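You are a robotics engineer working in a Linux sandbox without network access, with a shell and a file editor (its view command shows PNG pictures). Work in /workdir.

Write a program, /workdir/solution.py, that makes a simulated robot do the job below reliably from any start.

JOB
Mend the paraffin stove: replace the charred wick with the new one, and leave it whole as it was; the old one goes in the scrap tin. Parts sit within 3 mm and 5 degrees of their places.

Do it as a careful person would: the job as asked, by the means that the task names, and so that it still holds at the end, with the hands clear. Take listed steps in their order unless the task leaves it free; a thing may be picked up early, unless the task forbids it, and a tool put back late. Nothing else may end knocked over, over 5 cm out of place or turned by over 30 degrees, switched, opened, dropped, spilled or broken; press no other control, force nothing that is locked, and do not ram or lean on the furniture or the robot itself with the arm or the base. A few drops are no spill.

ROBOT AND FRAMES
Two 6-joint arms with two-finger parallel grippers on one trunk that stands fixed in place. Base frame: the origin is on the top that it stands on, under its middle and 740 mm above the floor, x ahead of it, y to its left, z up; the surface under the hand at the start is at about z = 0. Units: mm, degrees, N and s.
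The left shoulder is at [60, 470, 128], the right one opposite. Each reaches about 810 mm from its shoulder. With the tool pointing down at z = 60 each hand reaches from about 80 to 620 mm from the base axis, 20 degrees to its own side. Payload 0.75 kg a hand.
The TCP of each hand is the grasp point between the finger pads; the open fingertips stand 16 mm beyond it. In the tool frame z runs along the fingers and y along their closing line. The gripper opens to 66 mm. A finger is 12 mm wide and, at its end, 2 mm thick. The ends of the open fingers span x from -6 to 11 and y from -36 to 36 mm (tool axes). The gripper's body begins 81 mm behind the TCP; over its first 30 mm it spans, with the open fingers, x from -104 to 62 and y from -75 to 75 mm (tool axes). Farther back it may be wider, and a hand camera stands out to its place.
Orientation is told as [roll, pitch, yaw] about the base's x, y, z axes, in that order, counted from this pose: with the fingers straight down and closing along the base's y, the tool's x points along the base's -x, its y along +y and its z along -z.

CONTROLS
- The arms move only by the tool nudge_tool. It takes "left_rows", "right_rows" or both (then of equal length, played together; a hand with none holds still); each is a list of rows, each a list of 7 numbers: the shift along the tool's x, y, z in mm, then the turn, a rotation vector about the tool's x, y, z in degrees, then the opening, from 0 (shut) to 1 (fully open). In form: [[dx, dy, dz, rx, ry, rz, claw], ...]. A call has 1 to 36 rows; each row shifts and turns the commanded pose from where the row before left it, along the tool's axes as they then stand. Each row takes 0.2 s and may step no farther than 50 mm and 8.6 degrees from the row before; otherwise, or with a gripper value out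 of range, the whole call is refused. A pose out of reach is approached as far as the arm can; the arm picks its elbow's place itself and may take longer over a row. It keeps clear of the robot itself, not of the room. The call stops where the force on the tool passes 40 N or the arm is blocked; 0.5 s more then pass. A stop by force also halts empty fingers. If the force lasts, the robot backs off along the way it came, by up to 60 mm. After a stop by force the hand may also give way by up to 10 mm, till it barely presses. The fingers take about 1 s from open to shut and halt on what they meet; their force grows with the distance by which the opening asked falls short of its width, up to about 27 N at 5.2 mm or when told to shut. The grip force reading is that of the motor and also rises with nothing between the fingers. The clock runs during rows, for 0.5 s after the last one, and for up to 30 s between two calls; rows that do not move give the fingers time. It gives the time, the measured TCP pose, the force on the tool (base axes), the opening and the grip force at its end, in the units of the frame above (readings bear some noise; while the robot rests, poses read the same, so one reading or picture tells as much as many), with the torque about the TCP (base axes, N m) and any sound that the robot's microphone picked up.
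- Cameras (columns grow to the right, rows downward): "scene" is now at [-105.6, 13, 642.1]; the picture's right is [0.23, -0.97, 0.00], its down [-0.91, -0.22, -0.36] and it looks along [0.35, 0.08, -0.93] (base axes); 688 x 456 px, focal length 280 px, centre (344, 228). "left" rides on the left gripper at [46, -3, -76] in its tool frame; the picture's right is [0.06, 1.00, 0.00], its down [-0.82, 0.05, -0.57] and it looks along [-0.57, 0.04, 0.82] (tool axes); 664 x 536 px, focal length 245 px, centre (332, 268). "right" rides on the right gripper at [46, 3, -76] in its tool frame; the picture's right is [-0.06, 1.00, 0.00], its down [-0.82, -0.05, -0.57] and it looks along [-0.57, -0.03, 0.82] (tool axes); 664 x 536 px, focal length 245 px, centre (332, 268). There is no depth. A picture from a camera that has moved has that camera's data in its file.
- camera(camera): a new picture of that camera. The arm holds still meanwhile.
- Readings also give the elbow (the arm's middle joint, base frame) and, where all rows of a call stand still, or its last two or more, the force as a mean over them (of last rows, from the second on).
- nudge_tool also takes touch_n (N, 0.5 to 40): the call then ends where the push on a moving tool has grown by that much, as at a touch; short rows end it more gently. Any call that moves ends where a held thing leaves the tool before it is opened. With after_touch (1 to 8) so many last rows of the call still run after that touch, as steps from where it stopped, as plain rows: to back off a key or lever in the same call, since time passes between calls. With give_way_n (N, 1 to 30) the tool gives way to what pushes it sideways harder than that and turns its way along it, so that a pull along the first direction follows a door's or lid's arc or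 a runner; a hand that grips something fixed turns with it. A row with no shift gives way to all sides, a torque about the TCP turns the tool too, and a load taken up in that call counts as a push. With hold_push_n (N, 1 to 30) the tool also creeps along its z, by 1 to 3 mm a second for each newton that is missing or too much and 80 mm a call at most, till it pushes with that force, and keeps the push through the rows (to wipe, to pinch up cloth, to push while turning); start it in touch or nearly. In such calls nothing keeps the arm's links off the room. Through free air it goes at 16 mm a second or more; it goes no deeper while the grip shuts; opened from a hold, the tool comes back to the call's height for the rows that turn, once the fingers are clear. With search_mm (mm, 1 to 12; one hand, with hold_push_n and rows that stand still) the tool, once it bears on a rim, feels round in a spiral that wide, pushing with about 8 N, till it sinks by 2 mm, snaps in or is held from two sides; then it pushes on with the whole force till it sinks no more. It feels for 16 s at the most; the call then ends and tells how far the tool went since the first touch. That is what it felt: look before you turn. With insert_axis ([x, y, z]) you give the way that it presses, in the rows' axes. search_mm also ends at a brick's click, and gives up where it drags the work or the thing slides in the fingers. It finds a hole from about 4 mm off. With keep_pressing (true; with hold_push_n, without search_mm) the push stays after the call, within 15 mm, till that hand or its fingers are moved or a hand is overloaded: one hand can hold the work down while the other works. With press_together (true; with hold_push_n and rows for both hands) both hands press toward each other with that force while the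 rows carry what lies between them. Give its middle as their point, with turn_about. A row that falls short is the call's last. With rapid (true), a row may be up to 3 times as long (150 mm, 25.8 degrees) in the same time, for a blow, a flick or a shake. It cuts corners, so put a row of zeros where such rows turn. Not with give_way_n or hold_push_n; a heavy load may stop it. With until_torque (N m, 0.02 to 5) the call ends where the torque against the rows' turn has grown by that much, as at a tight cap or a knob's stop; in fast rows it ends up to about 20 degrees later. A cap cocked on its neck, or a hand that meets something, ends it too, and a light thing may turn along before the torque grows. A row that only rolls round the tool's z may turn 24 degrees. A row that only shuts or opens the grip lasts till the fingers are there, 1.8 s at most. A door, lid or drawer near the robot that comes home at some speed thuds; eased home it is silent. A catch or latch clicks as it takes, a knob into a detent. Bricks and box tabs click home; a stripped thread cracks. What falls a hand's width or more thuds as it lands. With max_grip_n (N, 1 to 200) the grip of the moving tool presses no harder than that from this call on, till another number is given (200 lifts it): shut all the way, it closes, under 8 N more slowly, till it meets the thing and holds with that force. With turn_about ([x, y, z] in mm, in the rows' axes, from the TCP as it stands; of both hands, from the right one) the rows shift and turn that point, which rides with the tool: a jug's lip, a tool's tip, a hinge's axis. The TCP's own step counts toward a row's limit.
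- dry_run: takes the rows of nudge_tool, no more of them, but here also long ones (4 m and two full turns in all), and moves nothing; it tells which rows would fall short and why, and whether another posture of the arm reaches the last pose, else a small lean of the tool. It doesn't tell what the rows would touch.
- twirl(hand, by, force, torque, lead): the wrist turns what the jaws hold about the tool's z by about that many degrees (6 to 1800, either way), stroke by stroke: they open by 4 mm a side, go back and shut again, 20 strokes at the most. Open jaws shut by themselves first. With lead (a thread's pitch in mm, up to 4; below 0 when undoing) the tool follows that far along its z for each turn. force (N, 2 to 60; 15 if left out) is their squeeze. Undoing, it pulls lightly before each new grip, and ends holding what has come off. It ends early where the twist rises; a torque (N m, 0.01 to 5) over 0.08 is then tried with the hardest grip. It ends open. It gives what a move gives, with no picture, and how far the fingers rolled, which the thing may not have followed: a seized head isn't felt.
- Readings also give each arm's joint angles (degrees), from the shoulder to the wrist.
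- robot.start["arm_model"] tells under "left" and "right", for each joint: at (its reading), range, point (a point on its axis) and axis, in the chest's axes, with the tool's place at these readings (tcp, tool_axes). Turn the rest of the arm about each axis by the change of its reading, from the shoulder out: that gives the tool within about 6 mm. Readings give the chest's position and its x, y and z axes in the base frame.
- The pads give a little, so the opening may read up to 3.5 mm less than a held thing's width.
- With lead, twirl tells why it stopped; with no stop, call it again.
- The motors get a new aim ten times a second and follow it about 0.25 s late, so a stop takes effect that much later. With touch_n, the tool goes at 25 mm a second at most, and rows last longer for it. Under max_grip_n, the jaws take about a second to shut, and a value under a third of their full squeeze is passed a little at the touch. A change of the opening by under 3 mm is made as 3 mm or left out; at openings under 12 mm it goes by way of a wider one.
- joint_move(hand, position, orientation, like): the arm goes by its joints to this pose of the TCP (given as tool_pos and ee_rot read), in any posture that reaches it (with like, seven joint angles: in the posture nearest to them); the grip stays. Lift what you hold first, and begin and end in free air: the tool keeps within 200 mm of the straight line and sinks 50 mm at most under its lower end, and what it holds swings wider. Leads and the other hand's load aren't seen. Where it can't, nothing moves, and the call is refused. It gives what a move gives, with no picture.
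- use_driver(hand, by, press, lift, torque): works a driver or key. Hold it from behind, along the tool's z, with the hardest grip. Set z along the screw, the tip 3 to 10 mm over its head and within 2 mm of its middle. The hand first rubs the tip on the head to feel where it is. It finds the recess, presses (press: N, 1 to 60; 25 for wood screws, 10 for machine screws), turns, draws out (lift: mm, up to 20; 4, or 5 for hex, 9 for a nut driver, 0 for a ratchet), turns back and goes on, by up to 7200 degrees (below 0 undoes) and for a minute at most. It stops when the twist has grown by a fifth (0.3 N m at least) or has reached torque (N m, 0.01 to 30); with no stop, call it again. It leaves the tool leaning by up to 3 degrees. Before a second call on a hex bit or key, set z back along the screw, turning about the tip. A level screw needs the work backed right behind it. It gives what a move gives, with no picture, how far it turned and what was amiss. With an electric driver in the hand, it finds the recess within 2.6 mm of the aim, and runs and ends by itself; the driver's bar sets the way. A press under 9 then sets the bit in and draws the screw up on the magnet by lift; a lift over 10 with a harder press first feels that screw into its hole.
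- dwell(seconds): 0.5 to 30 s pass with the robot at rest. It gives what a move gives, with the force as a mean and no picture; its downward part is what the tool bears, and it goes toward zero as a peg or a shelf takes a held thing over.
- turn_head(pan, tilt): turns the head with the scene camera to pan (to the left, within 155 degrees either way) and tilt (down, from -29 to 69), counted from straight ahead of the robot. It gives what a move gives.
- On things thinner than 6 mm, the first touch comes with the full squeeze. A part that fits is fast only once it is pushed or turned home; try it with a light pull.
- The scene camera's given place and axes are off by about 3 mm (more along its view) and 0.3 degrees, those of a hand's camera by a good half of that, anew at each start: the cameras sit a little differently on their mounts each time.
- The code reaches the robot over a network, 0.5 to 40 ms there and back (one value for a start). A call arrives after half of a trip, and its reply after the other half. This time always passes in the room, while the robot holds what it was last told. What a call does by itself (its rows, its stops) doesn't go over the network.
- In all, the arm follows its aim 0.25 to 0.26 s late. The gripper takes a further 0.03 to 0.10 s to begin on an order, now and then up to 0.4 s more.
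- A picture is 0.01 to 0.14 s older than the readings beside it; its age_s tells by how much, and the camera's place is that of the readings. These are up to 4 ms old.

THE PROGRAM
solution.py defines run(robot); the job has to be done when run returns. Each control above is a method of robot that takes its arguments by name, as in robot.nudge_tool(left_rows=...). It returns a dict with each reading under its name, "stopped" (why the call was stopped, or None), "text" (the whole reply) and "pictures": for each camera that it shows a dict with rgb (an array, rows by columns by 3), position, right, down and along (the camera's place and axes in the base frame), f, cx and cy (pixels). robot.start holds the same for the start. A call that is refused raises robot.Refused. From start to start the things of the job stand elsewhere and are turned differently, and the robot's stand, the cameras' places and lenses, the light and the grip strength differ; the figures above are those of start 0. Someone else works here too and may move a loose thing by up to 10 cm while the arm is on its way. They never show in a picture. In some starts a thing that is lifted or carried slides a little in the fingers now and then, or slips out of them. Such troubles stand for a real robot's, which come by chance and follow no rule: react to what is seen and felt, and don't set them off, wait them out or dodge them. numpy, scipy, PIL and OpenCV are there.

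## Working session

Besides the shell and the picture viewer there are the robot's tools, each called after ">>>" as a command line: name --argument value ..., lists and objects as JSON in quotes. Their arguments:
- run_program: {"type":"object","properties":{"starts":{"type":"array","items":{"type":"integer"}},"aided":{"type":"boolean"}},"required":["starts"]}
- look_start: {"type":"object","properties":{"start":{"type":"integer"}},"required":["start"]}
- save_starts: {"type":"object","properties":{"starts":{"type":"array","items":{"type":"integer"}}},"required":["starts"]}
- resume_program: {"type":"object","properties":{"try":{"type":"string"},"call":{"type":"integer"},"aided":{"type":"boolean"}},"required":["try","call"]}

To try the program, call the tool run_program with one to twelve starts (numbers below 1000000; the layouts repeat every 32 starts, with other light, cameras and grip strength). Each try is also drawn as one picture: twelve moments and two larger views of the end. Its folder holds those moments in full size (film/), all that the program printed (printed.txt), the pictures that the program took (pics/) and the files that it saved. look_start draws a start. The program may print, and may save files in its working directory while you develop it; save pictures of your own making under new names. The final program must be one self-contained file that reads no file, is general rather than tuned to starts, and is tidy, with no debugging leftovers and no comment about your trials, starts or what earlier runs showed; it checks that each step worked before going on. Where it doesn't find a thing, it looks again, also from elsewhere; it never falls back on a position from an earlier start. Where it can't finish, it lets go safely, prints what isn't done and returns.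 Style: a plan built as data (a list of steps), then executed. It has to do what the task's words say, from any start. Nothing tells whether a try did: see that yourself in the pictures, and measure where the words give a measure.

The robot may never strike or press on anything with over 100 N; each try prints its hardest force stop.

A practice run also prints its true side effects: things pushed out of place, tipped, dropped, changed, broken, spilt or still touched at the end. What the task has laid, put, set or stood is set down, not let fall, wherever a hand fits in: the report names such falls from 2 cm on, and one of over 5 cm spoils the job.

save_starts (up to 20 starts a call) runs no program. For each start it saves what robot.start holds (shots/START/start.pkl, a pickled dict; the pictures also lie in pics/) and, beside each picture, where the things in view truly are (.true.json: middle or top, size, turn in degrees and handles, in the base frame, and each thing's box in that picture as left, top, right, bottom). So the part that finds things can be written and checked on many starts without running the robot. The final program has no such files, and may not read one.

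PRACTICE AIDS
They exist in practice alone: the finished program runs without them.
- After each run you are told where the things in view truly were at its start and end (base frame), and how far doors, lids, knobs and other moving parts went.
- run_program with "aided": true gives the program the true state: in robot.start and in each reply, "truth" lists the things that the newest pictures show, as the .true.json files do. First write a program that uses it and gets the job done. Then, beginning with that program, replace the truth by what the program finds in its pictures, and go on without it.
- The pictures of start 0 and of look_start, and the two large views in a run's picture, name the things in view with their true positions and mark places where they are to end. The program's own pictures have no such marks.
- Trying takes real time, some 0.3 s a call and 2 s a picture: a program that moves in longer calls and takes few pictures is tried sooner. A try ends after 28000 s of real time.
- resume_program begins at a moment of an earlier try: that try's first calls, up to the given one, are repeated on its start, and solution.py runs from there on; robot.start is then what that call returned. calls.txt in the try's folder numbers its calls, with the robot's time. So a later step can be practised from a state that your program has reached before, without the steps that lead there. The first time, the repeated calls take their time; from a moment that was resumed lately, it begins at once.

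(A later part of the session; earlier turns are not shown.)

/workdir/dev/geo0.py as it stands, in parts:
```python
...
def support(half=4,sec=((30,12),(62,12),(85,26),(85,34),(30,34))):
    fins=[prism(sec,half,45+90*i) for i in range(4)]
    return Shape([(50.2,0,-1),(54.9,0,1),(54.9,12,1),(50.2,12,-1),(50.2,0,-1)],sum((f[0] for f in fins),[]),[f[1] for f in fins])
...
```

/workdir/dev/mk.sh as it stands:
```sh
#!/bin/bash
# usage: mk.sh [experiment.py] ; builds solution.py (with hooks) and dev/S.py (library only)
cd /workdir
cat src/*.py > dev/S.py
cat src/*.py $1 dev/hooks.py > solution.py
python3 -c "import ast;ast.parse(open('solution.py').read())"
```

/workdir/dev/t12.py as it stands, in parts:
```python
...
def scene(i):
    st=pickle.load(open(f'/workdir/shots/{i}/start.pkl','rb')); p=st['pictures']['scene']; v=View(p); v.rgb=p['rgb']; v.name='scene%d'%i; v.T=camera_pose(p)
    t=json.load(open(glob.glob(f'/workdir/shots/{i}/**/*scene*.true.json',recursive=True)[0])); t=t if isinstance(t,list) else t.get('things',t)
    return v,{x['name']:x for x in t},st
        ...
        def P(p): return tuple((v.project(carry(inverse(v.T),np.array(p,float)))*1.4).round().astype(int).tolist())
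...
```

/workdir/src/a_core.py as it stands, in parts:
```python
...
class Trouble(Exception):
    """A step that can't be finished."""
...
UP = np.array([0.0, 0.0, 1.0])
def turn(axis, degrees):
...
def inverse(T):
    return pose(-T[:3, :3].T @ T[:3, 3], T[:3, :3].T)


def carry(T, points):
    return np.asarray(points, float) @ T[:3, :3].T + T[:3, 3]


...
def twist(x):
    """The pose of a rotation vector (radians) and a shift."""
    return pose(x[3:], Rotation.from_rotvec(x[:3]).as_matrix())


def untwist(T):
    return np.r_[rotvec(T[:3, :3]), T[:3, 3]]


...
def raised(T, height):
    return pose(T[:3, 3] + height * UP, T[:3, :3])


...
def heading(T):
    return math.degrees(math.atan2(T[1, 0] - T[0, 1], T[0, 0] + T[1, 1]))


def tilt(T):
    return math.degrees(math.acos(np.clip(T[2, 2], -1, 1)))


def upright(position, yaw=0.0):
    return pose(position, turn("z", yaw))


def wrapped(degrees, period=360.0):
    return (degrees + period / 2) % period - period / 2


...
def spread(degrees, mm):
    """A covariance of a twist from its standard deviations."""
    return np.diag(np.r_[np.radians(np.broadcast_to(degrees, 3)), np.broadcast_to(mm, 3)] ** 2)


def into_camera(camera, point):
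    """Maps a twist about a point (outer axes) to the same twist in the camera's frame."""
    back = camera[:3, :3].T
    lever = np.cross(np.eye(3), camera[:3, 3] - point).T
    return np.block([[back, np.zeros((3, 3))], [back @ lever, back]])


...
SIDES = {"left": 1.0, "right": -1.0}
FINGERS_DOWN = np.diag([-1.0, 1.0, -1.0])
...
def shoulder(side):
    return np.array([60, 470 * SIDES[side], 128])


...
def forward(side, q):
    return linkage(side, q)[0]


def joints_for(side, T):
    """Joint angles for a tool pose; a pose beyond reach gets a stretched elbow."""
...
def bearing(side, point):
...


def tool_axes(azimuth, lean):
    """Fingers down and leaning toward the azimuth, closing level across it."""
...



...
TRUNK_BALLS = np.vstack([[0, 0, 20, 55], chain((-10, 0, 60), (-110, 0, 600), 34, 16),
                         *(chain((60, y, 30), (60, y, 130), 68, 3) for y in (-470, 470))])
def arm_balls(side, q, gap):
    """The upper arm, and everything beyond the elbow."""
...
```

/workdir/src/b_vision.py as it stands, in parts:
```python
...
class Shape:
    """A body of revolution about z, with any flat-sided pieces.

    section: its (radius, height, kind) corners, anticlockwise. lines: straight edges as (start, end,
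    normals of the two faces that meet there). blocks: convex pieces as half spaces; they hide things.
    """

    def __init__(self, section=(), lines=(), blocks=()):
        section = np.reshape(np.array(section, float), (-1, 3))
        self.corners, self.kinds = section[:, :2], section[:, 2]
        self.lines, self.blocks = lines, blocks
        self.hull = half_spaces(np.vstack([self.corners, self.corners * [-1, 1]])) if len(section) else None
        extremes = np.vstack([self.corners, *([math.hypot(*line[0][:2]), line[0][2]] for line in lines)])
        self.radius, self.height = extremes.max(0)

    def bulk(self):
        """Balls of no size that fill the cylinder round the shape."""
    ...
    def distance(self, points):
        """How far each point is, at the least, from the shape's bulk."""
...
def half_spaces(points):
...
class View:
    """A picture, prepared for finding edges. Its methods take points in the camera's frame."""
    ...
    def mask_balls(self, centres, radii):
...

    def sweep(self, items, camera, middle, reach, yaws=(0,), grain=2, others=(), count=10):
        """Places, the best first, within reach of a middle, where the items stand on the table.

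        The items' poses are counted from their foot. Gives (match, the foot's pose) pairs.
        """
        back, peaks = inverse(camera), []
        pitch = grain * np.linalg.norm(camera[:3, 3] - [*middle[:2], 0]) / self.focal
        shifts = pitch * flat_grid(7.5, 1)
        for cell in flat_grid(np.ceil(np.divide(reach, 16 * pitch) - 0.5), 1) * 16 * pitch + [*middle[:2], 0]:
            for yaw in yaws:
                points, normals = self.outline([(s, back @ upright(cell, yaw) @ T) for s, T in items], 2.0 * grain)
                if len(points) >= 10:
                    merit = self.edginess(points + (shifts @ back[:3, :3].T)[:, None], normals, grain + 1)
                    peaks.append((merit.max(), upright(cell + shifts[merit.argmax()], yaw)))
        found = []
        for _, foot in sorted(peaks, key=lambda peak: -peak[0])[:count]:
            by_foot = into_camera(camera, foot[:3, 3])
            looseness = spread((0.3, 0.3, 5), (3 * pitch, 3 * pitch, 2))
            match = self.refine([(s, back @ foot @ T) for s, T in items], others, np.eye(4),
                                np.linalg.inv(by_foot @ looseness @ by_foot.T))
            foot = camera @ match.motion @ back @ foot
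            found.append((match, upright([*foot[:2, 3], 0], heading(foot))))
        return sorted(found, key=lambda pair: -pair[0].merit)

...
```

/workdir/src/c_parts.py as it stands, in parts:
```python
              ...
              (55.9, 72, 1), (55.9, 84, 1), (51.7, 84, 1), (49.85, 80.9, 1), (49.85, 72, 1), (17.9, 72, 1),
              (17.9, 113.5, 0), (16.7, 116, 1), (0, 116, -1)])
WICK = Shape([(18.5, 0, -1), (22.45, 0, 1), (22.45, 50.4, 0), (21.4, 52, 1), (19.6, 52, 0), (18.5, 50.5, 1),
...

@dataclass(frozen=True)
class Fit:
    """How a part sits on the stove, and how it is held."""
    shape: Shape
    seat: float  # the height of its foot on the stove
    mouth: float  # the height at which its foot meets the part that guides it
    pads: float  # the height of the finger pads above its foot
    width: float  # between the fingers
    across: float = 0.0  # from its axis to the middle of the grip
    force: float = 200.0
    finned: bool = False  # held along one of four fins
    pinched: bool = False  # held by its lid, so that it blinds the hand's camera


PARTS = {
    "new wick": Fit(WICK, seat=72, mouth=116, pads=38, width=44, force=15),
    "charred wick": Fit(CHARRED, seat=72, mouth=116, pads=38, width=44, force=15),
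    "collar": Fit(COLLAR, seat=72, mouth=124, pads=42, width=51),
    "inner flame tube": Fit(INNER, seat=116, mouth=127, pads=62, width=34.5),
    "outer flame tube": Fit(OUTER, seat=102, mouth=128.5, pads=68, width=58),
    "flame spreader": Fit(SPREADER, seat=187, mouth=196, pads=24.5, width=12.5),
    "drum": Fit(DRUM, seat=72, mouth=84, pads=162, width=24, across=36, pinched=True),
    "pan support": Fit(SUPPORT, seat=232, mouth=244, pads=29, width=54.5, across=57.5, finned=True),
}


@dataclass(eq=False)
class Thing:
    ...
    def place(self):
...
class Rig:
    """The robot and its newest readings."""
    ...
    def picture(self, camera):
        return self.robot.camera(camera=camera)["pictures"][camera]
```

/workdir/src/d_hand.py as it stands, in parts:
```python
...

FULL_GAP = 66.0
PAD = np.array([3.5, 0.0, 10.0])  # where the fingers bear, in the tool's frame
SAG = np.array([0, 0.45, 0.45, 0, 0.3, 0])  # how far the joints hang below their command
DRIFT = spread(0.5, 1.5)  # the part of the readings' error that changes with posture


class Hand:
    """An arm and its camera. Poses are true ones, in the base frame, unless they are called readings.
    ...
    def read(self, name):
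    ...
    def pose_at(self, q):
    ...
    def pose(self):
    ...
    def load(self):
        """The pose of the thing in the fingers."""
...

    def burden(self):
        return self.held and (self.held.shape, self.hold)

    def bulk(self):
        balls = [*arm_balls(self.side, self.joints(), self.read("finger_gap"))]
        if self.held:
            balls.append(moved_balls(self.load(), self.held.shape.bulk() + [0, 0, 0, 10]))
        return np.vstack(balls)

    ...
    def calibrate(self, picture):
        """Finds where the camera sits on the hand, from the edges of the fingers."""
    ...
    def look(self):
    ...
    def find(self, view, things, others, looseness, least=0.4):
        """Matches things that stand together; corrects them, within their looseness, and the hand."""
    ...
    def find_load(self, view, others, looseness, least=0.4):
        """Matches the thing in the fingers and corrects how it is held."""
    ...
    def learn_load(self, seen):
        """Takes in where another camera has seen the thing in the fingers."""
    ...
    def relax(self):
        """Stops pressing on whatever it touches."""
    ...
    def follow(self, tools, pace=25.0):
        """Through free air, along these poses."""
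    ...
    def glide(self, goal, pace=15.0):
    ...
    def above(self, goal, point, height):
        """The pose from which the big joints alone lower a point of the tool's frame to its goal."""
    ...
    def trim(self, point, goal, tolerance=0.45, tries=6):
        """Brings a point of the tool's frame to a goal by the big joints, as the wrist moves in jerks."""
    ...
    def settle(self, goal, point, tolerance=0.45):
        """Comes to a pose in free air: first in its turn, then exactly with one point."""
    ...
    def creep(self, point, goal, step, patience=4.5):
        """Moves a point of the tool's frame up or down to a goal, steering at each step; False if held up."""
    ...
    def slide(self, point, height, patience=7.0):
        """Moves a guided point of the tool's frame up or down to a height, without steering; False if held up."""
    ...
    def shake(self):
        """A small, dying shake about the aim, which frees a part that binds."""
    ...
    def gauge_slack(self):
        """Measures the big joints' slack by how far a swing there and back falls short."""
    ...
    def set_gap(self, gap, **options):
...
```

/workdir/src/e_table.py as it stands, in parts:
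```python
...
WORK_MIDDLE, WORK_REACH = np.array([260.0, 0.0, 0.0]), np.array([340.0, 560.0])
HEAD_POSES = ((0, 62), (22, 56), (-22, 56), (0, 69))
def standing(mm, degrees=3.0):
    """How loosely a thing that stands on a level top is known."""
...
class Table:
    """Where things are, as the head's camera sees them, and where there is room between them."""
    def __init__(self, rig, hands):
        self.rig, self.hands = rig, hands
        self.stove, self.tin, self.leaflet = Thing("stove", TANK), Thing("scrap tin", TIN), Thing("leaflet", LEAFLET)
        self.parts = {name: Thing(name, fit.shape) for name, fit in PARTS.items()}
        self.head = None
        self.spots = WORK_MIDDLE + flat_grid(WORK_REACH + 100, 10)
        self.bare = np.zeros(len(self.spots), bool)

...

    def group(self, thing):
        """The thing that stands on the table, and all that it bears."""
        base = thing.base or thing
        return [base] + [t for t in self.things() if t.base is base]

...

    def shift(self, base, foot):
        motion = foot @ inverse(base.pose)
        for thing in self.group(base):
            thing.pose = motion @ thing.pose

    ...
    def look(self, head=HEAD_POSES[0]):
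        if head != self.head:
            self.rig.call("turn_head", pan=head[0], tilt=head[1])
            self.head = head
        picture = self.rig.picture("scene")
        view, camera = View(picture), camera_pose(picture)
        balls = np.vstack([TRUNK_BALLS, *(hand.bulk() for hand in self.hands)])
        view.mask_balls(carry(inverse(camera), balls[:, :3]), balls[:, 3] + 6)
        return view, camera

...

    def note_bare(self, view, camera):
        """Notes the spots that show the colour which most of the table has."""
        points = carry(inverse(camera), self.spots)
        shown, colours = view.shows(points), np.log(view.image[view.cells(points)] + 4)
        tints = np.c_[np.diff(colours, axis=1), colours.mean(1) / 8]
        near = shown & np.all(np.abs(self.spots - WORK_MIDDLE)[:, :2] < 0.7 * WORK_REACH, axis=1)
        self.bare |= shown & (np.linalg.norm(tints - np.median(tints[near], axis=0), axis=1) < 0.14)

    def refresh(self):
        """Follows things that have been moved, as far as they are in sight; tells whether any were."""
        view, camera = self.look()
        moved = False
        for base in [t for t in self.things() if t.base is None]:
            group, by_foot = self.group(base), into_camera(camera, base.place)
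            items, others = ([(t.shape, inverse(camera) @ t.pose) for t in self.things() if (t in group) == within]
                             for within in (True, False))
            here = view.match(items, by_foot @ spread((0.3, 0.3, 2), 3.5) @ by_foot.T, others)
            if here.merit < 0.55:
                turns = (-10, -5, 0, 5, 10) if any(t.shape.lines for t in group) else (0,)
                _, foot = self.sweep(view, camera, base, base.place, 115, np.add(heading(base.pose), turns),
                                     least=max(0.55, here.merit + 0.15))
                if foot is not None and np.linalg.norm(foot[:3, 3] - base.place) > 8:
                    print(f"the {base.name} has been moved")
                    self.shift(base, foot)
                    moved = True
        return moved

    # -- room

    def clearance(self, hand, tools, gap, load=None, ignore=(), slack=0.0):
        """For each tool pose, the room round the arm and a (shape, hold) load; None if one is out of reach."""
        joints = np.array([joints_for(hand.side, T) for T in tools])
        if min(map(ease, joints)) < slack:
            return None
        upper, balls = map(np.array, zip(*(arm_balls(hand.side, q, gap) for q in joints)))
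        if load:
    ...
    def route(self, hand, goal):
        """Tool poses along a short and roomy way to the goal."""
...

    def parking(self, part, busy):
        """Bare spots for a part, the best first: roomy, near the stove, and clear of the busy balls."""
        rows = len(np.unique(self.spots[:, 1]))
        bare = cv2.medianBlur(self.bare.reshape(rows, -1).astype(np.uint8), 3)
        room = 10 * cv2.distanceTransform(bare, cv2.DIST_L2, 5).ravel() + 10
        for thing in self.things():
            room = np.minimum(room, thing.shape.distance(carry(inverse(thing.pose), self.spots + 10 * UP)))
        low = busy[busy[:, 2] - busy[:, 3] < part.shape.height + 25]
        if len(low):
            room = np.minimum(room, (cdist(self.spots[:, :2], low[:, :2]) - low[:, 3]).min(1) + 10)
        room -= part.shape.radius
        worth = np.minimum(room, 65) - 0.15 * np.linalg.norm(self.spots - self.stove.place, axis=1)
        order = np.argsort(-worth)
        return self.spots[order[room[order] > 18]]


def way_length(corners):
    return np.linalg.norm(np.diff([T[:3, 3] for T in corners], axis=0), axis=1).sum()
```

```bash
cd /workdir; python3 - <<'E'
s=open('src/e_table.py').read()
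s=s.replace('''        balls = np.vstack([TRUNK_BALLS, *(hand.bulk() for hand in self.hands)])
        view.mask_balls(carry(inverse(camera), balls[:, :3]), balls[:, 3] + 6)
''','''        balls = np.vstack([hand.bulk() for hand in self.hands])
        view.mask_balls(carry(inverse(camera), balls[:, :3]), balls[:, 3] + 6)
''')
old=s[s.index('    def sweep(self'):s.index('    def note_bare')]
new='''    def sweep(self, view, camera, group, middle, reach, yaws=None, least=0.5):
        """The best place within reach where a group of things shows and nothing else stands."""
        base = group[0]
        others = [t for t in self.things() if t not in self.group(base)]
        items = [(t.shape, np.eye(4) if t is base else inverse(base.pose) @ t.pose) for t in group]
        if yaws is None:
            yaws = np.arange(0, 180 if base is self.tin else 90, 7.5) if any(t.shape.lines for t in group) else [0]
        for match, foot in view.sweep(items, camera, middle, reach, yaws, grain=2 + int(base.shape.radius / 60),
                                      others=[(t.shape, inverse(camera) @ t.pose) for t in others]):
            if match.merit > least and all(t.shape.distance(carry(inverse(t.pose), foot[:3, 3:].T + 5 * UP))[0] > 12
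                                           for t in others):
                return foot
        return None

    def find_stove(self, view, camera):
        """Finds the whole stove: its place by the tank and the drum, then its turn by the pan support."""
        self.stove.pose = np.eye(4)
        for part in self.parts.values():
            if part.name != "new wick":
                part.base, part.pose = self.stove, self.seat(part)
        outside = [self.stove, self.parts["drum"], self.parts["pan support"]]
        foot = self.sweep(view, camera, outside[:2], WORK_MIDDLE, WORK_REACH)
        if foot is not None:
            foot = self.sweep(view, camera, outside, foot[:3, 3], 1)
        if foot is not None:
            self.shift(self.stove, upright(foot[:3, 3], wrapped(heading(foot), 90)))
        return foot is not None

    def find_all(self):
        """Finds the whole stove and the things round it, and where the table is bare."""
        stove_found, loose = False, [self.leaflet, self.tin, self.parts["new wick"]]
        for head in HEAD_POSES:
            view, camera = self.look(head)
            stove_found = stove_found or self.find_stove(view, camera)
            for thing in loose:
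                if stove_found and thing.pose is None:
                    yaws = np.arange(-90, 91, 4) if thing is self.leaflet else None
                    thing.pose = self.sweep(view, camera, [thing], WORK_MIDDLE, WORK_REACH, yaws)
            self.note_bare(view, camera)
            if all(thing.pose is not None for thing in loose):
                return
        missing = [t.name for t in loose[1:] if t.pose is None] if stove_found else ["stove"]
        if missing:
            raise Trouble("can't find the " + " or the ".join(missing))

'''
s=s.replace(old,new)
old=s[s.index('    def refresh(self'):s.index('    # -- room')]
new='''    def refresh(self):
        """Follows things that have been moved, as far as they are in sight; tells whether any were."""
        view, camera = self.look()
        moved = False
        for base in [t for t in self.things() if t.base is None]:
            group, by_foot = self.group(base), into_camera(camera, base.place)
            outside = [base] + sorted(group[1:], key=lambda t: -t.shape.radius)[:2]
            items, others = ([(t.shape, inverse(camera) @ t.pose) for t in things]
                             for things in (outside, [t for t in self.near(base.place) if t not in group]))
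            here = view.match(items, by_foot @ spread((0.3, 0.3, 2), 3.5) @ by_foot.T, others)
            if here.merit < 0.55:
                turns = range(-15, 16, 5) if any(t.shape.lines for t in outside) else (0,)
                foot = self.sweep(view, camera, outside, base.place, 115, np.add(heading(base.pose), turns),
                                  least=max(0.55, here.merit + 0.15))
                if foot is not None and np.linalg.norm(foot[:3, 3] - base.place) > 8:
                    print(f"the {base.name} has been moved")
                    self.shift(base, foot)
                    moved = True
        return moved

'''
s=s.replace(old,new)
s=s.replace('''    def group(self, thing):''','''    def near(self, place):
        return [t for t in self.things() if np.linalg.norm((t.place - place)[:2]) < 130 + min(t.shape.radius, 100)]

    def group(self, thing):''')
s=s.replace('''    def shift(self, base, foot):''','''    def top(self, base, without):
        """How high a group of things stands, one of them apart."""
        return max(t.place[2] + t.shape.height for t in self.group(base) if t is not without) if base else 0.0

    def shift(self, base, foot):''')
old=s[s.index('    def parking(self'):s.index('def way_length')]
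new='''    def parking(self, part, busy, side):
        """Bare spots for a part, the best first: roomy, handy for one arm, and clear of the busy balls."""
        rows = len(np.unique(self.spots[:, 1]))
        bare = cv2.medianBlur(self.bare.reshape(rows, -1).astype(np.uint8), 3)
        room = 10 * cv2.distanceTransform(bare, cv2.DIST_L2, 5).ravel() + 10
        for thing in self.things():
            if thing is not part:
                room = np.minimum(room, thing.shape.distance(carry(inverse(thing.pose), self.spots + 10 * UP)))
        low = np.vstack([TRUNK_BALLS, busy])
        low = low[low[:, 2] - low[:, 3] < part.shape.height + 25]
        room = np.minimum(room, (cdist(self.spots[:, :2], low[:, :2]) - low[:, 3]).min(1) + 10) - part.shape.radius
        stretch = np.linalg.norm((self.spots - shoulder(side))[:, :2], axis=1)
        worth = (np.minimum(room, 65) - 0.15 * np.linalg.norm(self.spots - self.stove.place, axis=1)
                 - 0.3 * np.maximum(np.abs(stretch - 420) - 100, 0))
        left = (room > 18) & (np.abs(stretch - 430) < 200)
        while left.any():
            spot = self.spots[np.argmax(np.where(left, worth, -np.inf))]
            left &= np.linalg.norm(self.spots - spot, axis=1) > 25
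            yield spot


'''
s=s.replace(old,new)
open('src/e_table.py','w').write(s)

s=open('src/b_vision.py').read()
s=s.replace('''    normals of the two faces that meet there). blocks: convex pieces as half spaces; they hide things.
    """

    def __init__(self, section=(), lines=(), blocks=()):''','''    normals of the two faces that meet there). blocks: convex pieces as half spaces; they hide things.
    fittings: (radius, height) of anything else that stands out from it and has to be kept clear of.
    """

    def __init__(self, section=(), lines=(), blocks=(), fittings=()):''')
s=s.replace('''        self.hull = half_spaces(np.vstack([self.corners, self.corners * [-1, 1]])) if len(section) else None
''','''        outermost = np.vstack([self.corners, *fittings])
        self.hull = half_spaces(np.vstack([outermost, outermost * [-1, 1]])) if len(section) else None
''')
open('src/b_vision.py','w').write(s)

s=open('src/c_parts.py').read()
s=s.replace('''(17.9, 113.5, 0), (16.7, 116, 1), (0, 116, -1)])''','''(17.9, 113.5, 0), (16.7, 116, 1), (0, 116, -1)], fittings=[(118, 0), (118, 82)])''')
s=s.replace('''    force: float = 200.0
''','''    force: float = 200.0
    lean: float = 30.0  # of the fingers, from straight down
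''')
s=s.replace('across=36, pinched=True','across=36, lean=35, pinched=True')
s=s.replace('''blinds the hand's camera

''','''blinds the hand's camera

    @property
    def opening(self):
        return min(self.width + 19, FULL_GAP)

    def grips(self):
        """Tool poses in the part's frame, each with its cost; any of them may be turned about the part."""
        for lean in sorted(range(15, 81, 5), key=lambda lean: abs(lean - self.lean - 1)):
            ahead = (self.shape.height - self.pads) * math.tan(math.radians(lean)) if self.pinched else 0
            for across in sorted({self.across, -self.across}):
                R = tool_axes(0, lean)
                grip = pose([ahead, across, self.pads] - R @ PAD, R)
                yield abs(lean - self.lean) / 5, upright((0, 0, 0), 45 if self.finned else 0) @ grip

''')
s=s.replace('''@dataclass(frozen=True)
class Fit:''','''FULL_GAP = 66.0
PAD = np.array([3.5, 0.0, 10.0])  # where the fingers bear, in the tool's frame


@dataclass(frozen=True)
class Fit:''')
open('src/c_parts.py','w').write(s)
s=open('src/d_hand.py').read()
s=s.replace('''FULL_GAP = 66.0
PAD = np.array([3.5, 0.0, 10.0])  # where the fingers bear, in the tool's frame
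''','')
s=s.replace('''    def burden(self):''','''    def grips(self, part):
        return abs(self.read("finger_gap") - part.fit.width) < 5

    def burden(self):''')
open('src/d_hand.py','w').write(s+'\n')
E
cat > src/f_job.py <<'E'


# ---------------------------------------------------------------- the job

@dataclass(frozen=True)
class Step:
    part: str
    target: str  # "table", "scrap tin" or "stove"
    side: str  # the hand that is tried first


def make_plan():
    stripped = [("pan support", "right"), ("drum", "left"), ("flame spreader", "right"),
                ("outer flame tube", "right"), ("inner flame tube", "right"), ("collar", "right")]
    return [*(Step(part, "table", side) for part, side in stripped),
            Step("charred wick", "scrap tin", "right"),
            Step("new wick", "stove", "left"),
            *(Step(part, "stove", side) for part, side in reversed(stripped))]


@dataclass
class Move:
    """One way to carry a part to a place."""
    cost: float
    hand: Hand
    grip: np.ndarray  # the tool's pose in the part's frame
    base: Thing  # the stove, the tin, or None for the table
    spot: np.ndarray  # the part's pose on that base

    @property
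    def goal(self):
        return self.base.pose @ self.spot if self.base else self.spot


TRIES = 6
HOVER = 14.0  # the room under a part that is carried over something
TIN_FLOOR = 4.0
EXACT = np.zeros((6, 6))


def misfit(T, goal):
    """How far a part is from a pose: sideways, upward, and in tilt."""
    off = inverse(goal) @ T
    return math.hypot(*off[:2, 3]), off[2, 3], tilt(off)


class Job:
    def __init__(self, robot):
        self.rig = Rig(robot)
        self.hands = {side: Hand(self.rig, side, robot.start["pictures"][side]) for side in SIDES}
        self.table = Table(self.rig, list(self.hands.values()))

    def other(self, hand):
        return next(other for other in self.hands.values() if other is not hand)

    def holder(self, part):
        return next((hand for hand in self.hands.values() if hand.held is part), None)

    # -- the steps

    def prepare(self):
        """Finds everything, and lets each hand learn its own errors from a safe distance."""
        for hand in self.hands.values():
            hand.calibrate(self.rig.robot.start["pictures"][hand.side])
        self.table.find_all()
        for hand in sorted(self.hands.values(), key=lambda hand: hand.side):
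            self.rest(self.other(hand))
            for back, height, lean in ((220, 340, 35), (130, 310, 22)):
                self.travel(hand, self.lookout(hand, back, height, lean))
                self.sight(hand, self.table.stove, tries=2)
            hand.gauge_slack()

    def perform(self, step):
        part = self.table.parts[step.part]
        for _ in range(TRIES):
            try:
                if not self.done(step):
                    move = self.choose(part, step)
                    if not move.hand.held:
                        self.take(move.hand, part, move.grip)
                    (self.fit if move.base is self.table.stove else self.set_down)(move.hand, part, move)
                if self.done(step):
                    return
            except Trouble as trouble:
                print(f"{part.name}: {trouble}")
                self.recover(part)
        raise Trouble(f"the {part.name} doesn't get to the {step.target}")

    def done(self, step):
        part = self.table.parts[step.part]
        if part.pose is None or self.holder(part) or (part.base.name if part.base else "table") != step.target:
            return False
        if step.target == "stove":
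            sideways, height, slant = misfit(part.pose, self.table.seat(part))
            return sideways < 2 and abs(height) < 2 and slant < 3
        return step.target == "scrap tin" or tilt(part.pose) < 10

    def recover(self, part):
        """Backs off after any trouble, and finds out where things now are."""
        for hand in self.hands.values():
            hand.relax()
            hand.run([], rest=4)
            if hand.held and not hand.grips(hand.held):
                print(f"the {part.name} has slipped out")
                part.pose, hand.held = upright([*hand.load()[:2, 3], 0]), None
            if not hand.held:
                hand.set_gap(max(part.fit.opening, hand.read("finger_gap")))
            self.get_clear(hand)
        for hand in self.hands.values():
            self.rest(hand)
        self.table.refresh()

    def finish(self):
        for hand in self.hands.values():
            self.rest(hand)

    # -- choosing

    def choose(self, part, step):
        """The best way to bring the part to its target, or else to a spot from which that can be done."""
        stove, tin, holder = self.table.stove, self.table.tin, self.holder(part)
        hands = [holder] if holder else sorted(self.hands.values(), key=lambda hand: hand.side != step.side)
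        if step.target != "table":
            base, height = (stove, part.fit.seat) if step.target == "stove" else (tin, TIN_FLOOR)
            for hand in hands:
                self.rest(self.other(hand))
                move = self.best_move(hand, part, base, pose(height * UP))
                if move:
                    return move
        for hand in hands:
            self.rest(self.other(hand))
            moves = []
            for rank, spot in zip(range(40), self.table.parking(part, self.working_room(), step.side)):
                if not moves or 0.3 * rank < min(move.cost for move in moves):
                    move = self.best_move(hand, part, None, pose(spot), 0.3 * rank)
                    moves += [move] if move else []
            if moves:
                return min(moves, key=lambda move: move.cost)
        raise Trouble("no hand can get at it")

    def best_move(self, hand, part, base, spot, cost=0.0):
        """The handiest grip for both ends of a move; on the stove, a part is given its old turn if it can be."""
        fit, best = part.fit, None
        goal = base.pose @ spot if base else spot
        turns = {a: upright((0, 0, 0), a) for a in range(0, 360, 15)}
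        square = {a: T for a, T in turns.items() if a % 90 == 0 or not fit.finned}
        keeps_turn = base is self.table.stove and part.name != "new wick"
        for grip_cost, grip in [(0, inverse(hand.hold))] if hand.held else fit.grips():
            if best and cost + grip_cost >= best.cost:
                break
            puts = {b: self.awkwardness(hand, part, base, goal @ T, grip) for b, T in (square if base else turns).items()}
            if min(puts.values()) == math.inf:
                continue
            takes = {0: 0} if hand.held else {a: self.awkwardness(hand, part, part.base, part.pose, T @ grip)
                                              for a, T in square.items()}
            total, a, b = min((cost + grip_cost + takes[a] + puts[b] + 3 * (keeps_turn and a != b), a, b)
                              for a in takes for b in puts)
            if total < (best.cost if best else math.inf):
                best = Move(total, hand, turns[a] @ grip, base, spot @ turns[(b - a) % 360])
        return best

    def awkwardness(self, hand, part, base, place, grip):
        """What it costs to hold a part by this grip, from its place up to where it is clear of its base."""
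        lift = max(self.table.top(base, part) + HOVER - place[2, 3], 45)
        tools = [raised(place, height) @ grip for height in (0, lift / 2, lift + 5)]
        joints = [joints_for(hand.side, T) for T in tools]
        spare = min(map(ease, joints))
        if spare < 3 or np.abs(joints[0][[3, 5]]).max() > 140:
            return math.inf
        ignore = [part, *(self.table.group(base) if base else ())]
        room = self.table.clearance(hand, tools, part.fit.opening, ignore=ignore).min()
        if room < 6:
            return math.inf
        return np.abs(joints[0][[3, 5]]).sum() / 70 + max(30 - room, 0) / 5 + max(15 - spare, 0) / 4

    def working_room(self):
        """The bulk of the arms at their lowest work, which parked parts must leave free."""
        table, balls = self.table, []
        wick = table.parts["new wick"]
        for side, thing, height in (("left", table.stove, 110), ("right", table.stove, 110),
                                    ("right", table.tin, 40), ("left", wick, 40)):
            if thing.pose is not None and thing.base is None:
                tool = pose(thing.place + height * UP, tool_axes(bearing(side, thing.place), 30))
                balls += arm_balls(side, joints_for(side, tool), FULL_GAP)
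        return np.vstack(balls)

    # -- getting about

    def travel(self, hand, goal):
        if np.abs(untwist(inverse(hand.pose()) @ goal) * [60, 60, 60, 1, 1, 1]).max() > 3:
            hand.follow(self.table.route(hand, goal))

    def rest(self, hand):
        """Takes a hand out of the other's way, and out of the head camera's."""
        home = pose([250, 420 * SIDES[hand.side], 350], tool_axes(-15 * SIDES[hand.side], 25))
        if np.linalg.norm(hand.pose()[:3, 3] - home[:3, 3]) > 30:
            self.travel(hand, home)

    def get_clear(self, hand):
        """Lifts the fingers, or what they hold, straight up till they are clear of everything."""
        start, lift = hand.pose(), 0
        while lift < 200:
            room = self.table.clearance(hand, [raised(start, lift)], hand.read("finger_gap"), hand.burden())
            if room is None or room[0] >= HOVER - 2:
                break
            lift += 3
        for _ in range(3):
            if hand.slide(PAD, carry(start, PAD)[2] + lift):
                return
            hand.shake()
        raise Trouble(f"the {hand.side} hand doesn't come free")

    def lookout(self, hand, back, height, lean, swing=0):
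        azimuth = bearing(hand.side, self.table.stove.place) + swing
        return pose(self.table.stove.place + turn("z", azimuth) @ [-back, 0, height], tool_axes(azimuth, lean))

    # -- seeing

    def sight(self, hand, thing, view=None, looseness=EXACT, tries=1):
        """Finds the group that a thing belongs to, in the hand's camera."""
        for attempt in range(tries):
            others = self.table.near(thing.place) + [h.held for h in self.hands.values() if h.held]
            if hand.find(view or hand.look(), self.table.group(thing), others, looseness):
                return
            if attempt + 1 < tries:
                self.table.refresh()
        raise Trouble(f"the {hand.side} hand doesn't see the {thing.name}")

    def sight_load(self, hand, base):
        """Finds the part in the fingers, and the stove or tin under it."""
        part, view = hand.held, hand.look()
        others = self.table.near(hand.load()[:3, 3])
        if not (hand.find_load(view, others, spread(1.5, 1.5), 0.55) or hand.find_load(view, others, spread(6, 6))):
            raise Trouble("it can't be made out in the fingers")
        if base is self.table.tin:
            self.sight(hand, base, view, standing(4))
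        elif base and not part.fit.pinched:
            self.sight(hand, base, view)
        elif base:
            watcher, part.pose = self.other(hand), hand.load()
            view = watcher.look()
            self.sight(watcher, base, view)
            if not watcher.find(view, [part], others, spread(1, 3)):
                raise Trouble("the other hand doesn't see it")
            hand.learn_load(part.pose)

    def post_watcher(self, hand):
        """Sets a hand where its camera sees the foot of what the other one fits."""
        posts = [self.lookout(hand, back, height, 48, swing)
                 for swing in (0, 15, -15, 30, -30) for back in (140, 120) for height in (170, 200)]
        rooms = [self.table.clearance(hand, [post], hand.read("finger_gap"), slack=5) for post in posts]
        self.travel(hand, posts[np.argmax([-99 if room is None else min(room[0], 30) for room in rooms])])
        self.sight(hand, self.table.stove)

    # -- handling

    def take(self, hand, part, grip):
        fit = part.fit
        looseness = EXACT if part.base is self.table.stove else standing(4)
        over = carry(part.pose, part.shape.bulk()[:, :3])[:, 2].max() - carry(part.pose @ grip, PAD)[2] + 20
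        hand.claw = fit.opening / FULL_GAP
        self.travel(hand, raised(part.pose @ grip, over + 15))
        self.sight(hand, part, looseness=looseness)
        hand.settle(hand.above(part.pose @ grip, PAD, over - 4), PAD, 1.0)
        self.sight(hand, part, looseness=looseness / 9)
        if not hand.creep(PAD, carry(part.pose @ grip, PAD), step=10):
            raise Trouble("the fingers are held up on their way down")
        self.sight(hand, part, looseness=looseness / 9)
        hand.trim(PAD, carry(part.pose @ grip, PAD), 0.7)
        hand.set_gap(0, max_grip_n=fit.force)
        if not hand.grips(part):
            raise Trouble("the fingers have missed it")
        hand.held, hand.hold, part.base = part, inverse(hand.pose()) @ part.pose, None
        self.get_clear(hand)
        self.sight_load(hand, None)

    def let_go(self, hand, base):
        part = hand.held
        hand.relax()
        part.pose, part.base, hand.held = hand.load(), base, None
        hand.set_gap(part.fit.opening)
        self.get_clear(hand)

    def set_down(self, hand, part, move):
        """Stands the part on the table or in the tin."""
        self.travel(hand, raised(move.goal, self.table.top(move.base, part) + 30) @ inverse(hand.hold))
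        self.sight_load(hand, move.base)
        if not move.base and self.table.refresh():
            raise Trouble("its spot has to be chosen anew")
        foot = hand.hold[:3, 3]
        hand.settle(hand.above(move.goal @ inverse(hand.hold), foot, 16), foot, 2.0)
        if hand.creep(foot, move.goal[:3, 3] - 18 * UP, step=3.5) or hand.load()[2, 3] > move.goal[2, 3] + 11:
            raise Trouble("it doesn't come to rest where it should")
        rested = upright([*hand.load()[:2, 3], move.goal[2, 3]], heading(hand.load()))
        hand.learn_load(raised(hand.load(), rested[2, 3] - hand.load()[2, 3]))
        self.let_go(hand, move.base)
        part.pose = rested
        if not hand.find(hand.look(), [part], self.table.near(part.place), standing(3)):
            raise Trouble("it isn't where it was set down")

    def fit(self, hand, part, move):
        """Lowers the part onto its seat on the stove."""
        fit, stove = part.fit, self.table.stove

        def at(height):
            return raised(move.goal, height - fit.seat) @ inverse(hand.hold)

        if fit.pinched:
            self.post_watcher(self.other(hand))
        top = self.table.top(stove, part)
        self.travel(hand, at(top + HOVER + 6))
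        self.sight_load(hand, stove)
        if top > fit.mouth + 20:
            hand.settle(at(top + HOVER - 4), hand.hold[:3, 3], 1.5)
            hand.glide(at(fit.mouth + 22))
            self.sight_load(hand, stove)
        for _ in range(4):
            if self.line_up(hand, move, at(fit.mouth - 2)) and self.push_home(hand, move):
                break
            hand.relax()
            hand.slide(hand.hold[:3, 3], fit.mouth + 7)
            self.sight_load(hand, stove)
        else:
            raise Trouble("it doesn't go onto its seat")
        self.let_go(hand, stove)
        self.inspect(hand, part)

    def line_up(self, hand, move, entered):
        """Brings the part upright and just over the mouth of its seat; False if it doesn't come to rest there."""
        foot = hand.hold[:3, 3]
        hand.settle(hand.above(entered, foot, 7), foot)
        for _ in range(4):
            self.sight_load(hand, move.base)
            sideways, _, slant = misfit(hand.load(), move.goal)
            if sideways < 0.6:
                return slant < 3
            hand.trim(hand.hold[:3, 3], move.goal[:3, 3] + (hand.held.fit.mouth + 5 - hand.held.fit.seat) * UP)
        return sideways < 1.2 and slant < 3

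    def push_home(self, hand, move):
        """Through the mouth and down to the seat; False if the part isn't then seen to sit there."""
        fit, foot = hand.held.fit, hand.hold[:3, 3]
        if not hand.creep(foot, move.goal[:3, 3] + (fit.mouth - 4 - fit.seat) * UP, step=3):
            return False
        for _ in range(3):
            hand.slide(foot, fit.seat - 4, patience=5.5)
            if hand.load()[2, 3] < fit.seat + 1.5:
                break
            hand.shake()
        self.sight_load(hand, move.base)
        return misfit(hand.load(), move.goal)[1] < 2.5

    def inspect(self, hand, part):
        """Measures how a part sits on the stove, now that it is let go."""
        view, seat = hand.look(), upright(self.table.seat(part)[:3, 3], heading(part.pose))
        rest = [t for t in self.table.group(part) if t is not part]
        part.pose = seat
        hand.find(view, rest, [part], EXACT)
        if not hand.find(view, [part], rest, spread(2, 2)):
            raise Trouble("it isn't seen on its seat")
        if misfit(part.pose, seat)[0] < 2 and abs(misfit(part.pose, seat)[1]) < 2 and tilt(part.pose) < 3:
            part.pose = upright(seat[:3, 3], heading(part.pose))


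def run(robot):
    job, plan = Job(robot), make_plan()
    try:
        job.prepare()
        while plan:
            job.perform(plan[0])
            print(f"{plan[0].part}: at the {plan.pop(0).target}")
    except Trouble as trouble:
        print(f"stopped: {trouble}")
        print("not done: " + "; ".join(f"{step.part} to the {step.target}" for step in plan))
    job.finish()
E
cat > dev/t16.py <<'E'
"""kinematic dry run of the whole job, vision mocked"""
from t12 import *
import time
class Sim:
    def __init__(s,st):
        s.start=st; s.state=dict(st); s.n=0; s.rows=0; s.cmd={}; s.pics=0
        for side in SIDES:
            T=pose(st[side+'_tool_pos'],Rotation.from_euler('xyz',st[side+'_ee_rot'],degrees=True).as_matrix()@FINGERS_DOWN)
            s.cmd[side]=forward(side,joints_for(side,T)-SAG)
    def camera(s,camera): s.pics+=1; return s.start
    def turn_head(s,**k): return s.state
    def nudge_tool(s,left_rows=None,right_rows=None,**k):
        s.n+=1; side='left' if left_rows else 'right'; rows=left_rows or right_rows; s.rows+=len(rows); h=s.job.hands[side]
        for r in rows: s.cmd[side]=s.cmd[side]@twist(np.r_[np.radians(r[3:6]),r[:3]])
        q=joints_for(side,s.cmd[side])+SAG-h.play; T=forward(side,q)
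        if h.held:
            L=T@h.hold; tb=s.job.table; floor=h.held.fit.seat if np.linalg.norm((L[:3,3]-tb.stove.place)[:2])<5 else 0
            if L[2,3]<floor: T=raised(T,floor-L[2,3])
        st=dict(s.state); st[side+'_tool_pos']=T[:3,3]; st[side+'_ee_rot']=Rotation.from_matrix(T[:3,:3]@FINGERS_DOWN).as_euler('xyz',degrees=True)
        st[side+'_finger_gap']=max(rows[-1][6]*66,s.part.fit.width if s.part else 0); st['stopped']=None; s.state=st; return st
class NoView: pass
def mock():
    Hand.look=lambda s:(setattr(s.rig.robot,'pics',s.rig.robot.pics+1),NoView())[1]
    Hand.find=lambda *a,**k:True; Hand.find_load=lambda *a,**k:True; Table.refresh=lambda s:False; Hand.calibrate=lambda *a:True
    _ch=Job.choose
    def ch(s,part,step):
        t0=time.time(); s.rig.robot.part=part; m=_ch(s,part,step)
        def az(T): return round(wrapped(heading(T@pose(rotation=FINGERS_DOWN))-bearing(m.hand.side,T[:3,3])))
        print(f"   {part.name[:8]:8s}->{step.target[:5]} {m.hand.side[0]} cost {m.cost:.1f} lean {180-tilt(m.grip):.0f} az {az(part.pose@m.grip)} {az(m.goal@m.grip)} goal {m.goal[:2,3].round()} yaw {heading(m.goal):.0f} {time.time()-t0:.1f}s")
        return m
    Job.choose=ch
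    _rt=Table.route
    def rt(s,hand,goal):
        t0=time.time(); r=_rt(s,hand,goal); room=s.clearance(hand,r,hand.read('finger_gap'),hand.burden(),slack=-99)
        if time.time()-t0>1.5 or room.min()<10 or V: print(f'      route {hand.side} n {len(r)} room {room.min():.0f} {time.time()-t0:.1f}s')
        return r
    Table.route=rt
    _fa=Table.find_all
    def fa(s):
        f=f'/tmp/fa{s.rig.robot.i}.pkl'
        try: P,s.bare=pickle.load(open(f,'rb'))
        except FileNotFoundError:
            t0=time.time(); _fa(s); print('find_all',round(time.time()-t0)); P={t.name:t.pose for t in s.things()}; pickle.dump((P,s.bare),open(f,'wb'))
        for t in (s.stove,s.tin,s.leaflet,*s.parts.values()):
            t.pose=P.get(t.name)
            if t.name in PARTS and t.name!='new wick': t.base=s.stove
        tr=s.rig.robot.truth
        print(' '.join('none' if th.pose is None else f"{np.round(th.place[:2]).astype(int)}{np.round(th.place[:2]-tr[n][key][:2]).astype(int)}" for th,n,key in ((s.stove,'stove drum','centre'),(s.leaflet,'leaflet','centre'),(s.tin,'stove scrap','top'),(s.parts['new wick'],'new wick','centre'))))
    Table.find_all=fa
V=False
if __name__=='__main__':
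    mock()
    for i in eval(sys.argv[1]):
        v,t,st=scene(i); r=Sim(st); r.i=i; r.truth=t; r.part=None; job=r.job=Job(r); print('== start',i); t0=time.time()
        try:
            job.prepare()
            for step in make_plan(): job.perform(step)
            job.finish()
        except Trouble as e: print('FAILED',e)
        print('calls',r.n,'rows',r.rows,'pics',r.pics,f'{time.time()-t0:.0f}s',flush=True)
E
bash dev/mk.sh dev/x0.py; cd dev; timeout 500 python3 t16.py '[1]'
```

```text
== start 1
find_all 12
[170  48][ 0 -2] [466 244][ 3 -2] [  28 -197][-1 -2] [157 241][ 1 -1]
   pan supp->table r cost 2.3 lean 30 az -28 34 goal [ 340. -160.] yaw 30 2.6s
   drum    ->table l cost 0.4 lean 35 az 5 3 goal [  0. 170.] yaw -30 0.4s
   flame sp->table r cost 2.1 lean 30 az -3 -42 goal [ 160. -160.] yaw -45 2.2s
   outer fl->table r cost 0.5 lean 30 az -3 1 goal [ 510. -220.] yaw -45 0.3s
   inner fl->table r cost 2.0 lean 30 az -3 76 goal [310. -50.] yaw 60 1.2s
   collar  ->table r cost 1.6 lean 30 az -3 -26 goal [ 410. -300.] yaw -75 1.3s
   charred ->scrap r cost 1.9 lean 30 az -3 -30 goal [  28. -197.] yaw -8 0.2s
   new wick->stove l cost 2.0 lean 30 az -38 0 goal [170.  48.] yaw 30 0.3s
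   collar  ->stove r cost 1.6 lean 30 az -26 -3 goal [170.  48.] yaw -0 0.3s
collar: it doesn't go onto its seat
   collar  ->stove r cost 0.1 lean 30 az -26 -3 goal [170.  48.] yaw -0 0.0s
collar: it doesn't go onto its seat
   collar  ->stove r cost 0.1 lean 30 az -26 -3 goal [170.  48.] yaw -0 0.0s
collar: it doesn't go onto its seat
   collar  ->stove r cost 0.1 lean 30 az -26 -3 goal [170.  48.] yaw -0 0.0s
collar: it doesn't go onto its seat
   collar  ->stove r cost 0.1 lean 30 az -26 -3 goal [170.  48.] yaw -0 0.0s
collar: it doesn't go onto its seat
   collar  ->stove r cost 0.1 lean 30 az -26 -3 goal [170.  48.] yaw -0 0.0s
collar: it doesn't go onto its seat
FAILED the collar doesn't get to the stove
calls 832 rows 3827 pics 137 37s
```

```bash
cd /workdir; python3 - <<'E'
s=open('src/e_table.py').read()
old=s[s.index('        stretch = np.linalg.norm((self.spots - shoulder(side))'):s.index('def way_length')]
new='''        stretch = np.abs(np.linalg.norm((self.spots - shoulder(side))[:, :2], axis=1) - 440)
        cost = (np.maximum(65 - room, 0) / 15 + np.maximum(stretch - 70, 0) / 50
                + np.linalg.norm(self.spots - self.stove.place, axis=1) / 250)
        cost[(room < 18) | (stretch > 200)] = np.inf
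        while cost.min() < np.inf:
            spot = self.spots[cost.argmin()]
            yield cost.min(), spot
            cost[np.linalg.norm(self.spots - spot, axis=1) < 35] = np.inf


'''
s=s.replace(old,new).replace('Bare spots for a part, the best first: roomy, handy for one arm, and clear of the busy balls.','Bare spots and their costs, the best first: roomy, handy for one arm, clear of the busy balls.')
open('src/e_table.py','w').write(s)
s=open('src/f_job.py').read()
old=s[s.index('            moves = []\n'):s.index('        raise Trouble("no hand can get at it")')]
new='''            best = None
            for cost, spot in self.table.parking(part, self.working_room(), step.side):
                if best and cost + 0.5 > best.cost:
                    break
                best = self.best_move(hand, part, None, pose(spot), cost, best)
            if best:
                return best
'''
s=s.replace(old,new)
s=s.replace('def best_move(self, hand, part, base, spot, cost=0.0):','def best_move(self, hand, part, base, spot, cost=0.0, best=None):').replace('fit, best = part.fit, None\n','fit = part.fit\n')
open('src/f_job.py','w').write(s)
E
bash dev/mk.sh dev/x0.py; cd dev; cat > t17.py <<'E'
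from t16 import *
mock()
for n in ('line_up','push_home'):
    def w(n):
        f=getattr(Job,n)
        def g(s,h,m,*a):
            r=f(s,h,m,*a); print('        ',n,r,np.round(misfit(h.load(),m.goal),2)); return r
        setattr(Job,n,g)
    w(n)
i=1;v,t,st=scene(i); r=Sim(st); r.i=i; r.truth=t; r.part=None; job=r.job=Job(r)
job.prepare()
for step in make_plan()[:9]: job.perform(step)
E
timeout 500 python3 t17.py 2>&1 | head -30
```

```text
[170  48][ 0 -2] [466 244][ 3 -2] [  28 -197][-1 -2] [157 241][ 1 -1]
   pan supp->table r cost 2.9 lean 30 az -28 -1 goal [ 470. -160.] yaw -15 6.9s
   drum    ->table l cost 3.5 lean 35 az 5 2 goal [340. 660.] yaw 105 0.3s
      route left n 39 room 19 1.9s
   flame sp->table r cost 2.6 lean 30 az -3 35 goal [ 300. -120.] yaw 15 1.9s
   outer fl->table r cost 2.5 lean 30 az -3 1 goal [ 490. -360.] yaw -60 0.9s
   inner fl->table r cost 2.8 lean 30 az -3 22 goal [ 190. -150.] yaw 15 1.0s
   collar  ->table r cost 3.6 lean 30 az -3 7 goal [ 560. -530.] yaw -75 3.0s
      route right n 41 room 21 2.5s
   charred ->scrap r cost 1.9 lean 30 az -3 -30 goal [  28. -197.] yaw -8 0.2s
   new wick->stove l cost 2.0 lean 30 az -38 0 goal [170.  48.] yaw 30 0.3s
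         line_up True [ 0.   49.    0.91]
         push_home True [ 0.01 -0.    0.26]
   collar  ->stove r cost 0.6 lean 30 az 7 -3 goal [170.  48.] yaw -0 0.2s
      route right n 41 room 20 2.4s
         line_up True [ 0.   57.    0.75]
         push_home False [0.01 4.   0.22]
         line_up True [ 0.   57.    0.75]
         push_home False [0.01 4.   0.22]
         line_up True [ 0.   57.    0.75]
         push_home False [0.01 4.   0.22]
         line_up True [ 0.   57.    0.75]
         push_home False [0.01 4.   0.22]
collar: it doesn't go onto its seat
   collar  ->stove r cost 0.1 lean 30 az 7 -3 goal [170.  48.] yaw -0 0.0s
         line_up True [ 0.   57.    0.75]
         push_home False [0.01 4.   0.22]
         line_up True [ 0.   57.    0.75]
         push_home False [0.01 4.   0.22]
         line_up True [ 0.   57.    0.75]
```

```bash
cd /workdir/dev; sed -i 's/<5 else 0$/<5 else 4*(np.linalg.norm((L[:3,3]-tb.tin.place)[:2])<20)/' t16.py; cat > hooks.py <<'E'

# ======== development hooks (never part of the final program)
import pickle as _pk, time as _tm
np.set_printoptions(precision=2, suppress=True, linewidth=220)
DBG = dict(n=0, log=[], tag='', depth=0)
_call, _pic, _match = Rig.call, Rig.picture, View.match
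def _c(self, name, **k):
    DBG['n'] += 1; r = _call(self, name, **k)
    if r.get('stopped'): print('   !! call', DBG['n'], 'stopped:', r['stopped'])
    for line in r['text'].split('\n'):
        if 'sound' in line or 'heard' in line: print('   !! call', DBG['n'], line)
    return r
def _p(self, cam):
    DBG['n'] += 1; r = self.robot.camera(camera=cam); DBG['pic'] = (DBG['n'], cam); DBG['truth'] = r.get('truth'); return r['pictures'][cam]
def _names(): return {id(v): k for k, v in globals().items() if isinstance(v, Shape)}
def _m(self, items, cov, others=(), **k):
    f = _match(self, items, cov, others, **k); nm = _names()
    enc = lambda its: [(nm.get(id(s)), T) for s, T in its]
    DBG['log'].append(dict(pic=DBG.get('pic'), items=enc(items), others=enc(others), cov=cov, X=f.motion, score=f.score, free=np.packbits(self.free), sum=float(self.image.sum())))
    x = untwist(f.motion); c = items[0][1][:3, 3]
    print(f"        m{len(DBG['log'])-1} {DBG.get('pic')} {'+'.join(str(nm.get(id(s)))[:3] for s, _ in items)} sc {f.score:.2f} seen {f.seen:.2f} sur {f.surprise:.1f} rot {np.degrees(np.linalg.norm(x[:3])):.1f} d {carry(f.motion, c) - c}")
    return f
Rig.call, Rig.picture, View.match = _c, _p, _m
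def _state(h):
    s = f"pad {carry(h.pose(), PAD).round(1)} lag {(h.pose()[:3, 3] - h.pose_at(h.aim)[:3, 3]).round(1)} F {np.round(h.read('contact_force'))} gap {h.read('finger_gap')}"
    if h.held:
        L = h.load(); s += f" load {L[:3, 3].round(1)} tilt {(L[:2, 2] * 57.3).round(1)} yaw {heading(L):.0f}"
    return s
def _trace(cls, name, hand=lambda s, a: s):
    f = getattr(cls, name)
    def g(self, *a, **k):
        n = DBG['n']; r = f(self, *a, **k)
        if DBG['n'] > n: print(f"   {n}-{DBG['n']} {hand(self, a).side[0]} {name} {r if isinstance(r, (bool, np.bool_)) else ''} {_state(hand(self, a))}")
        return r
    setattr(cls, name, g)
for _n in ('settle', 'creep', 'slide', 'shake', 'relax', 'set_gap'): _trace(Hand, _n)
for _n in ('travel', 'sight_load', 'line_up', 'push_home', 'inspect'): _trace(Job, _n, lambda s, a: a[0])
_ch = Job.choose
def _choose(s, part, step):
    m = _ch(s, part, step)
    def az(T): return round(wrapped(heading(T @ pose(rotation=FINGERS_DOWN)) - bearing(m.hand.side, T[:3, 3])))
    print(f"== {DBG['n']} {part.name}->{step.target} {m.hand.side} cost {m.cost:.1f} lean {180-tilt(m.grip):.0f} az {az(part.pose@m.grip)} {az(m.goal@m.grip)} from {part.place.round()} goal {m.goal[:3,3].round(1)} yaw {heading(m.goal):.0f}")
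    return m
Job.choose = _choose
_run = run
def run(robot):
    try: _run(robot)
    finally: _pk.dump(DBG['log'], open('log.pkl', 'wb')); print('cpu', _tm.process_time())
E
cd ..; bash dev/mk.sh dev/x0.py; cd dev; (OMP_NUM_THREADS=1 nice python3 t16.py 'range(32)' > /tmp/o0 2>&1 &) ; sleep 1
```

```text
(no output)
```

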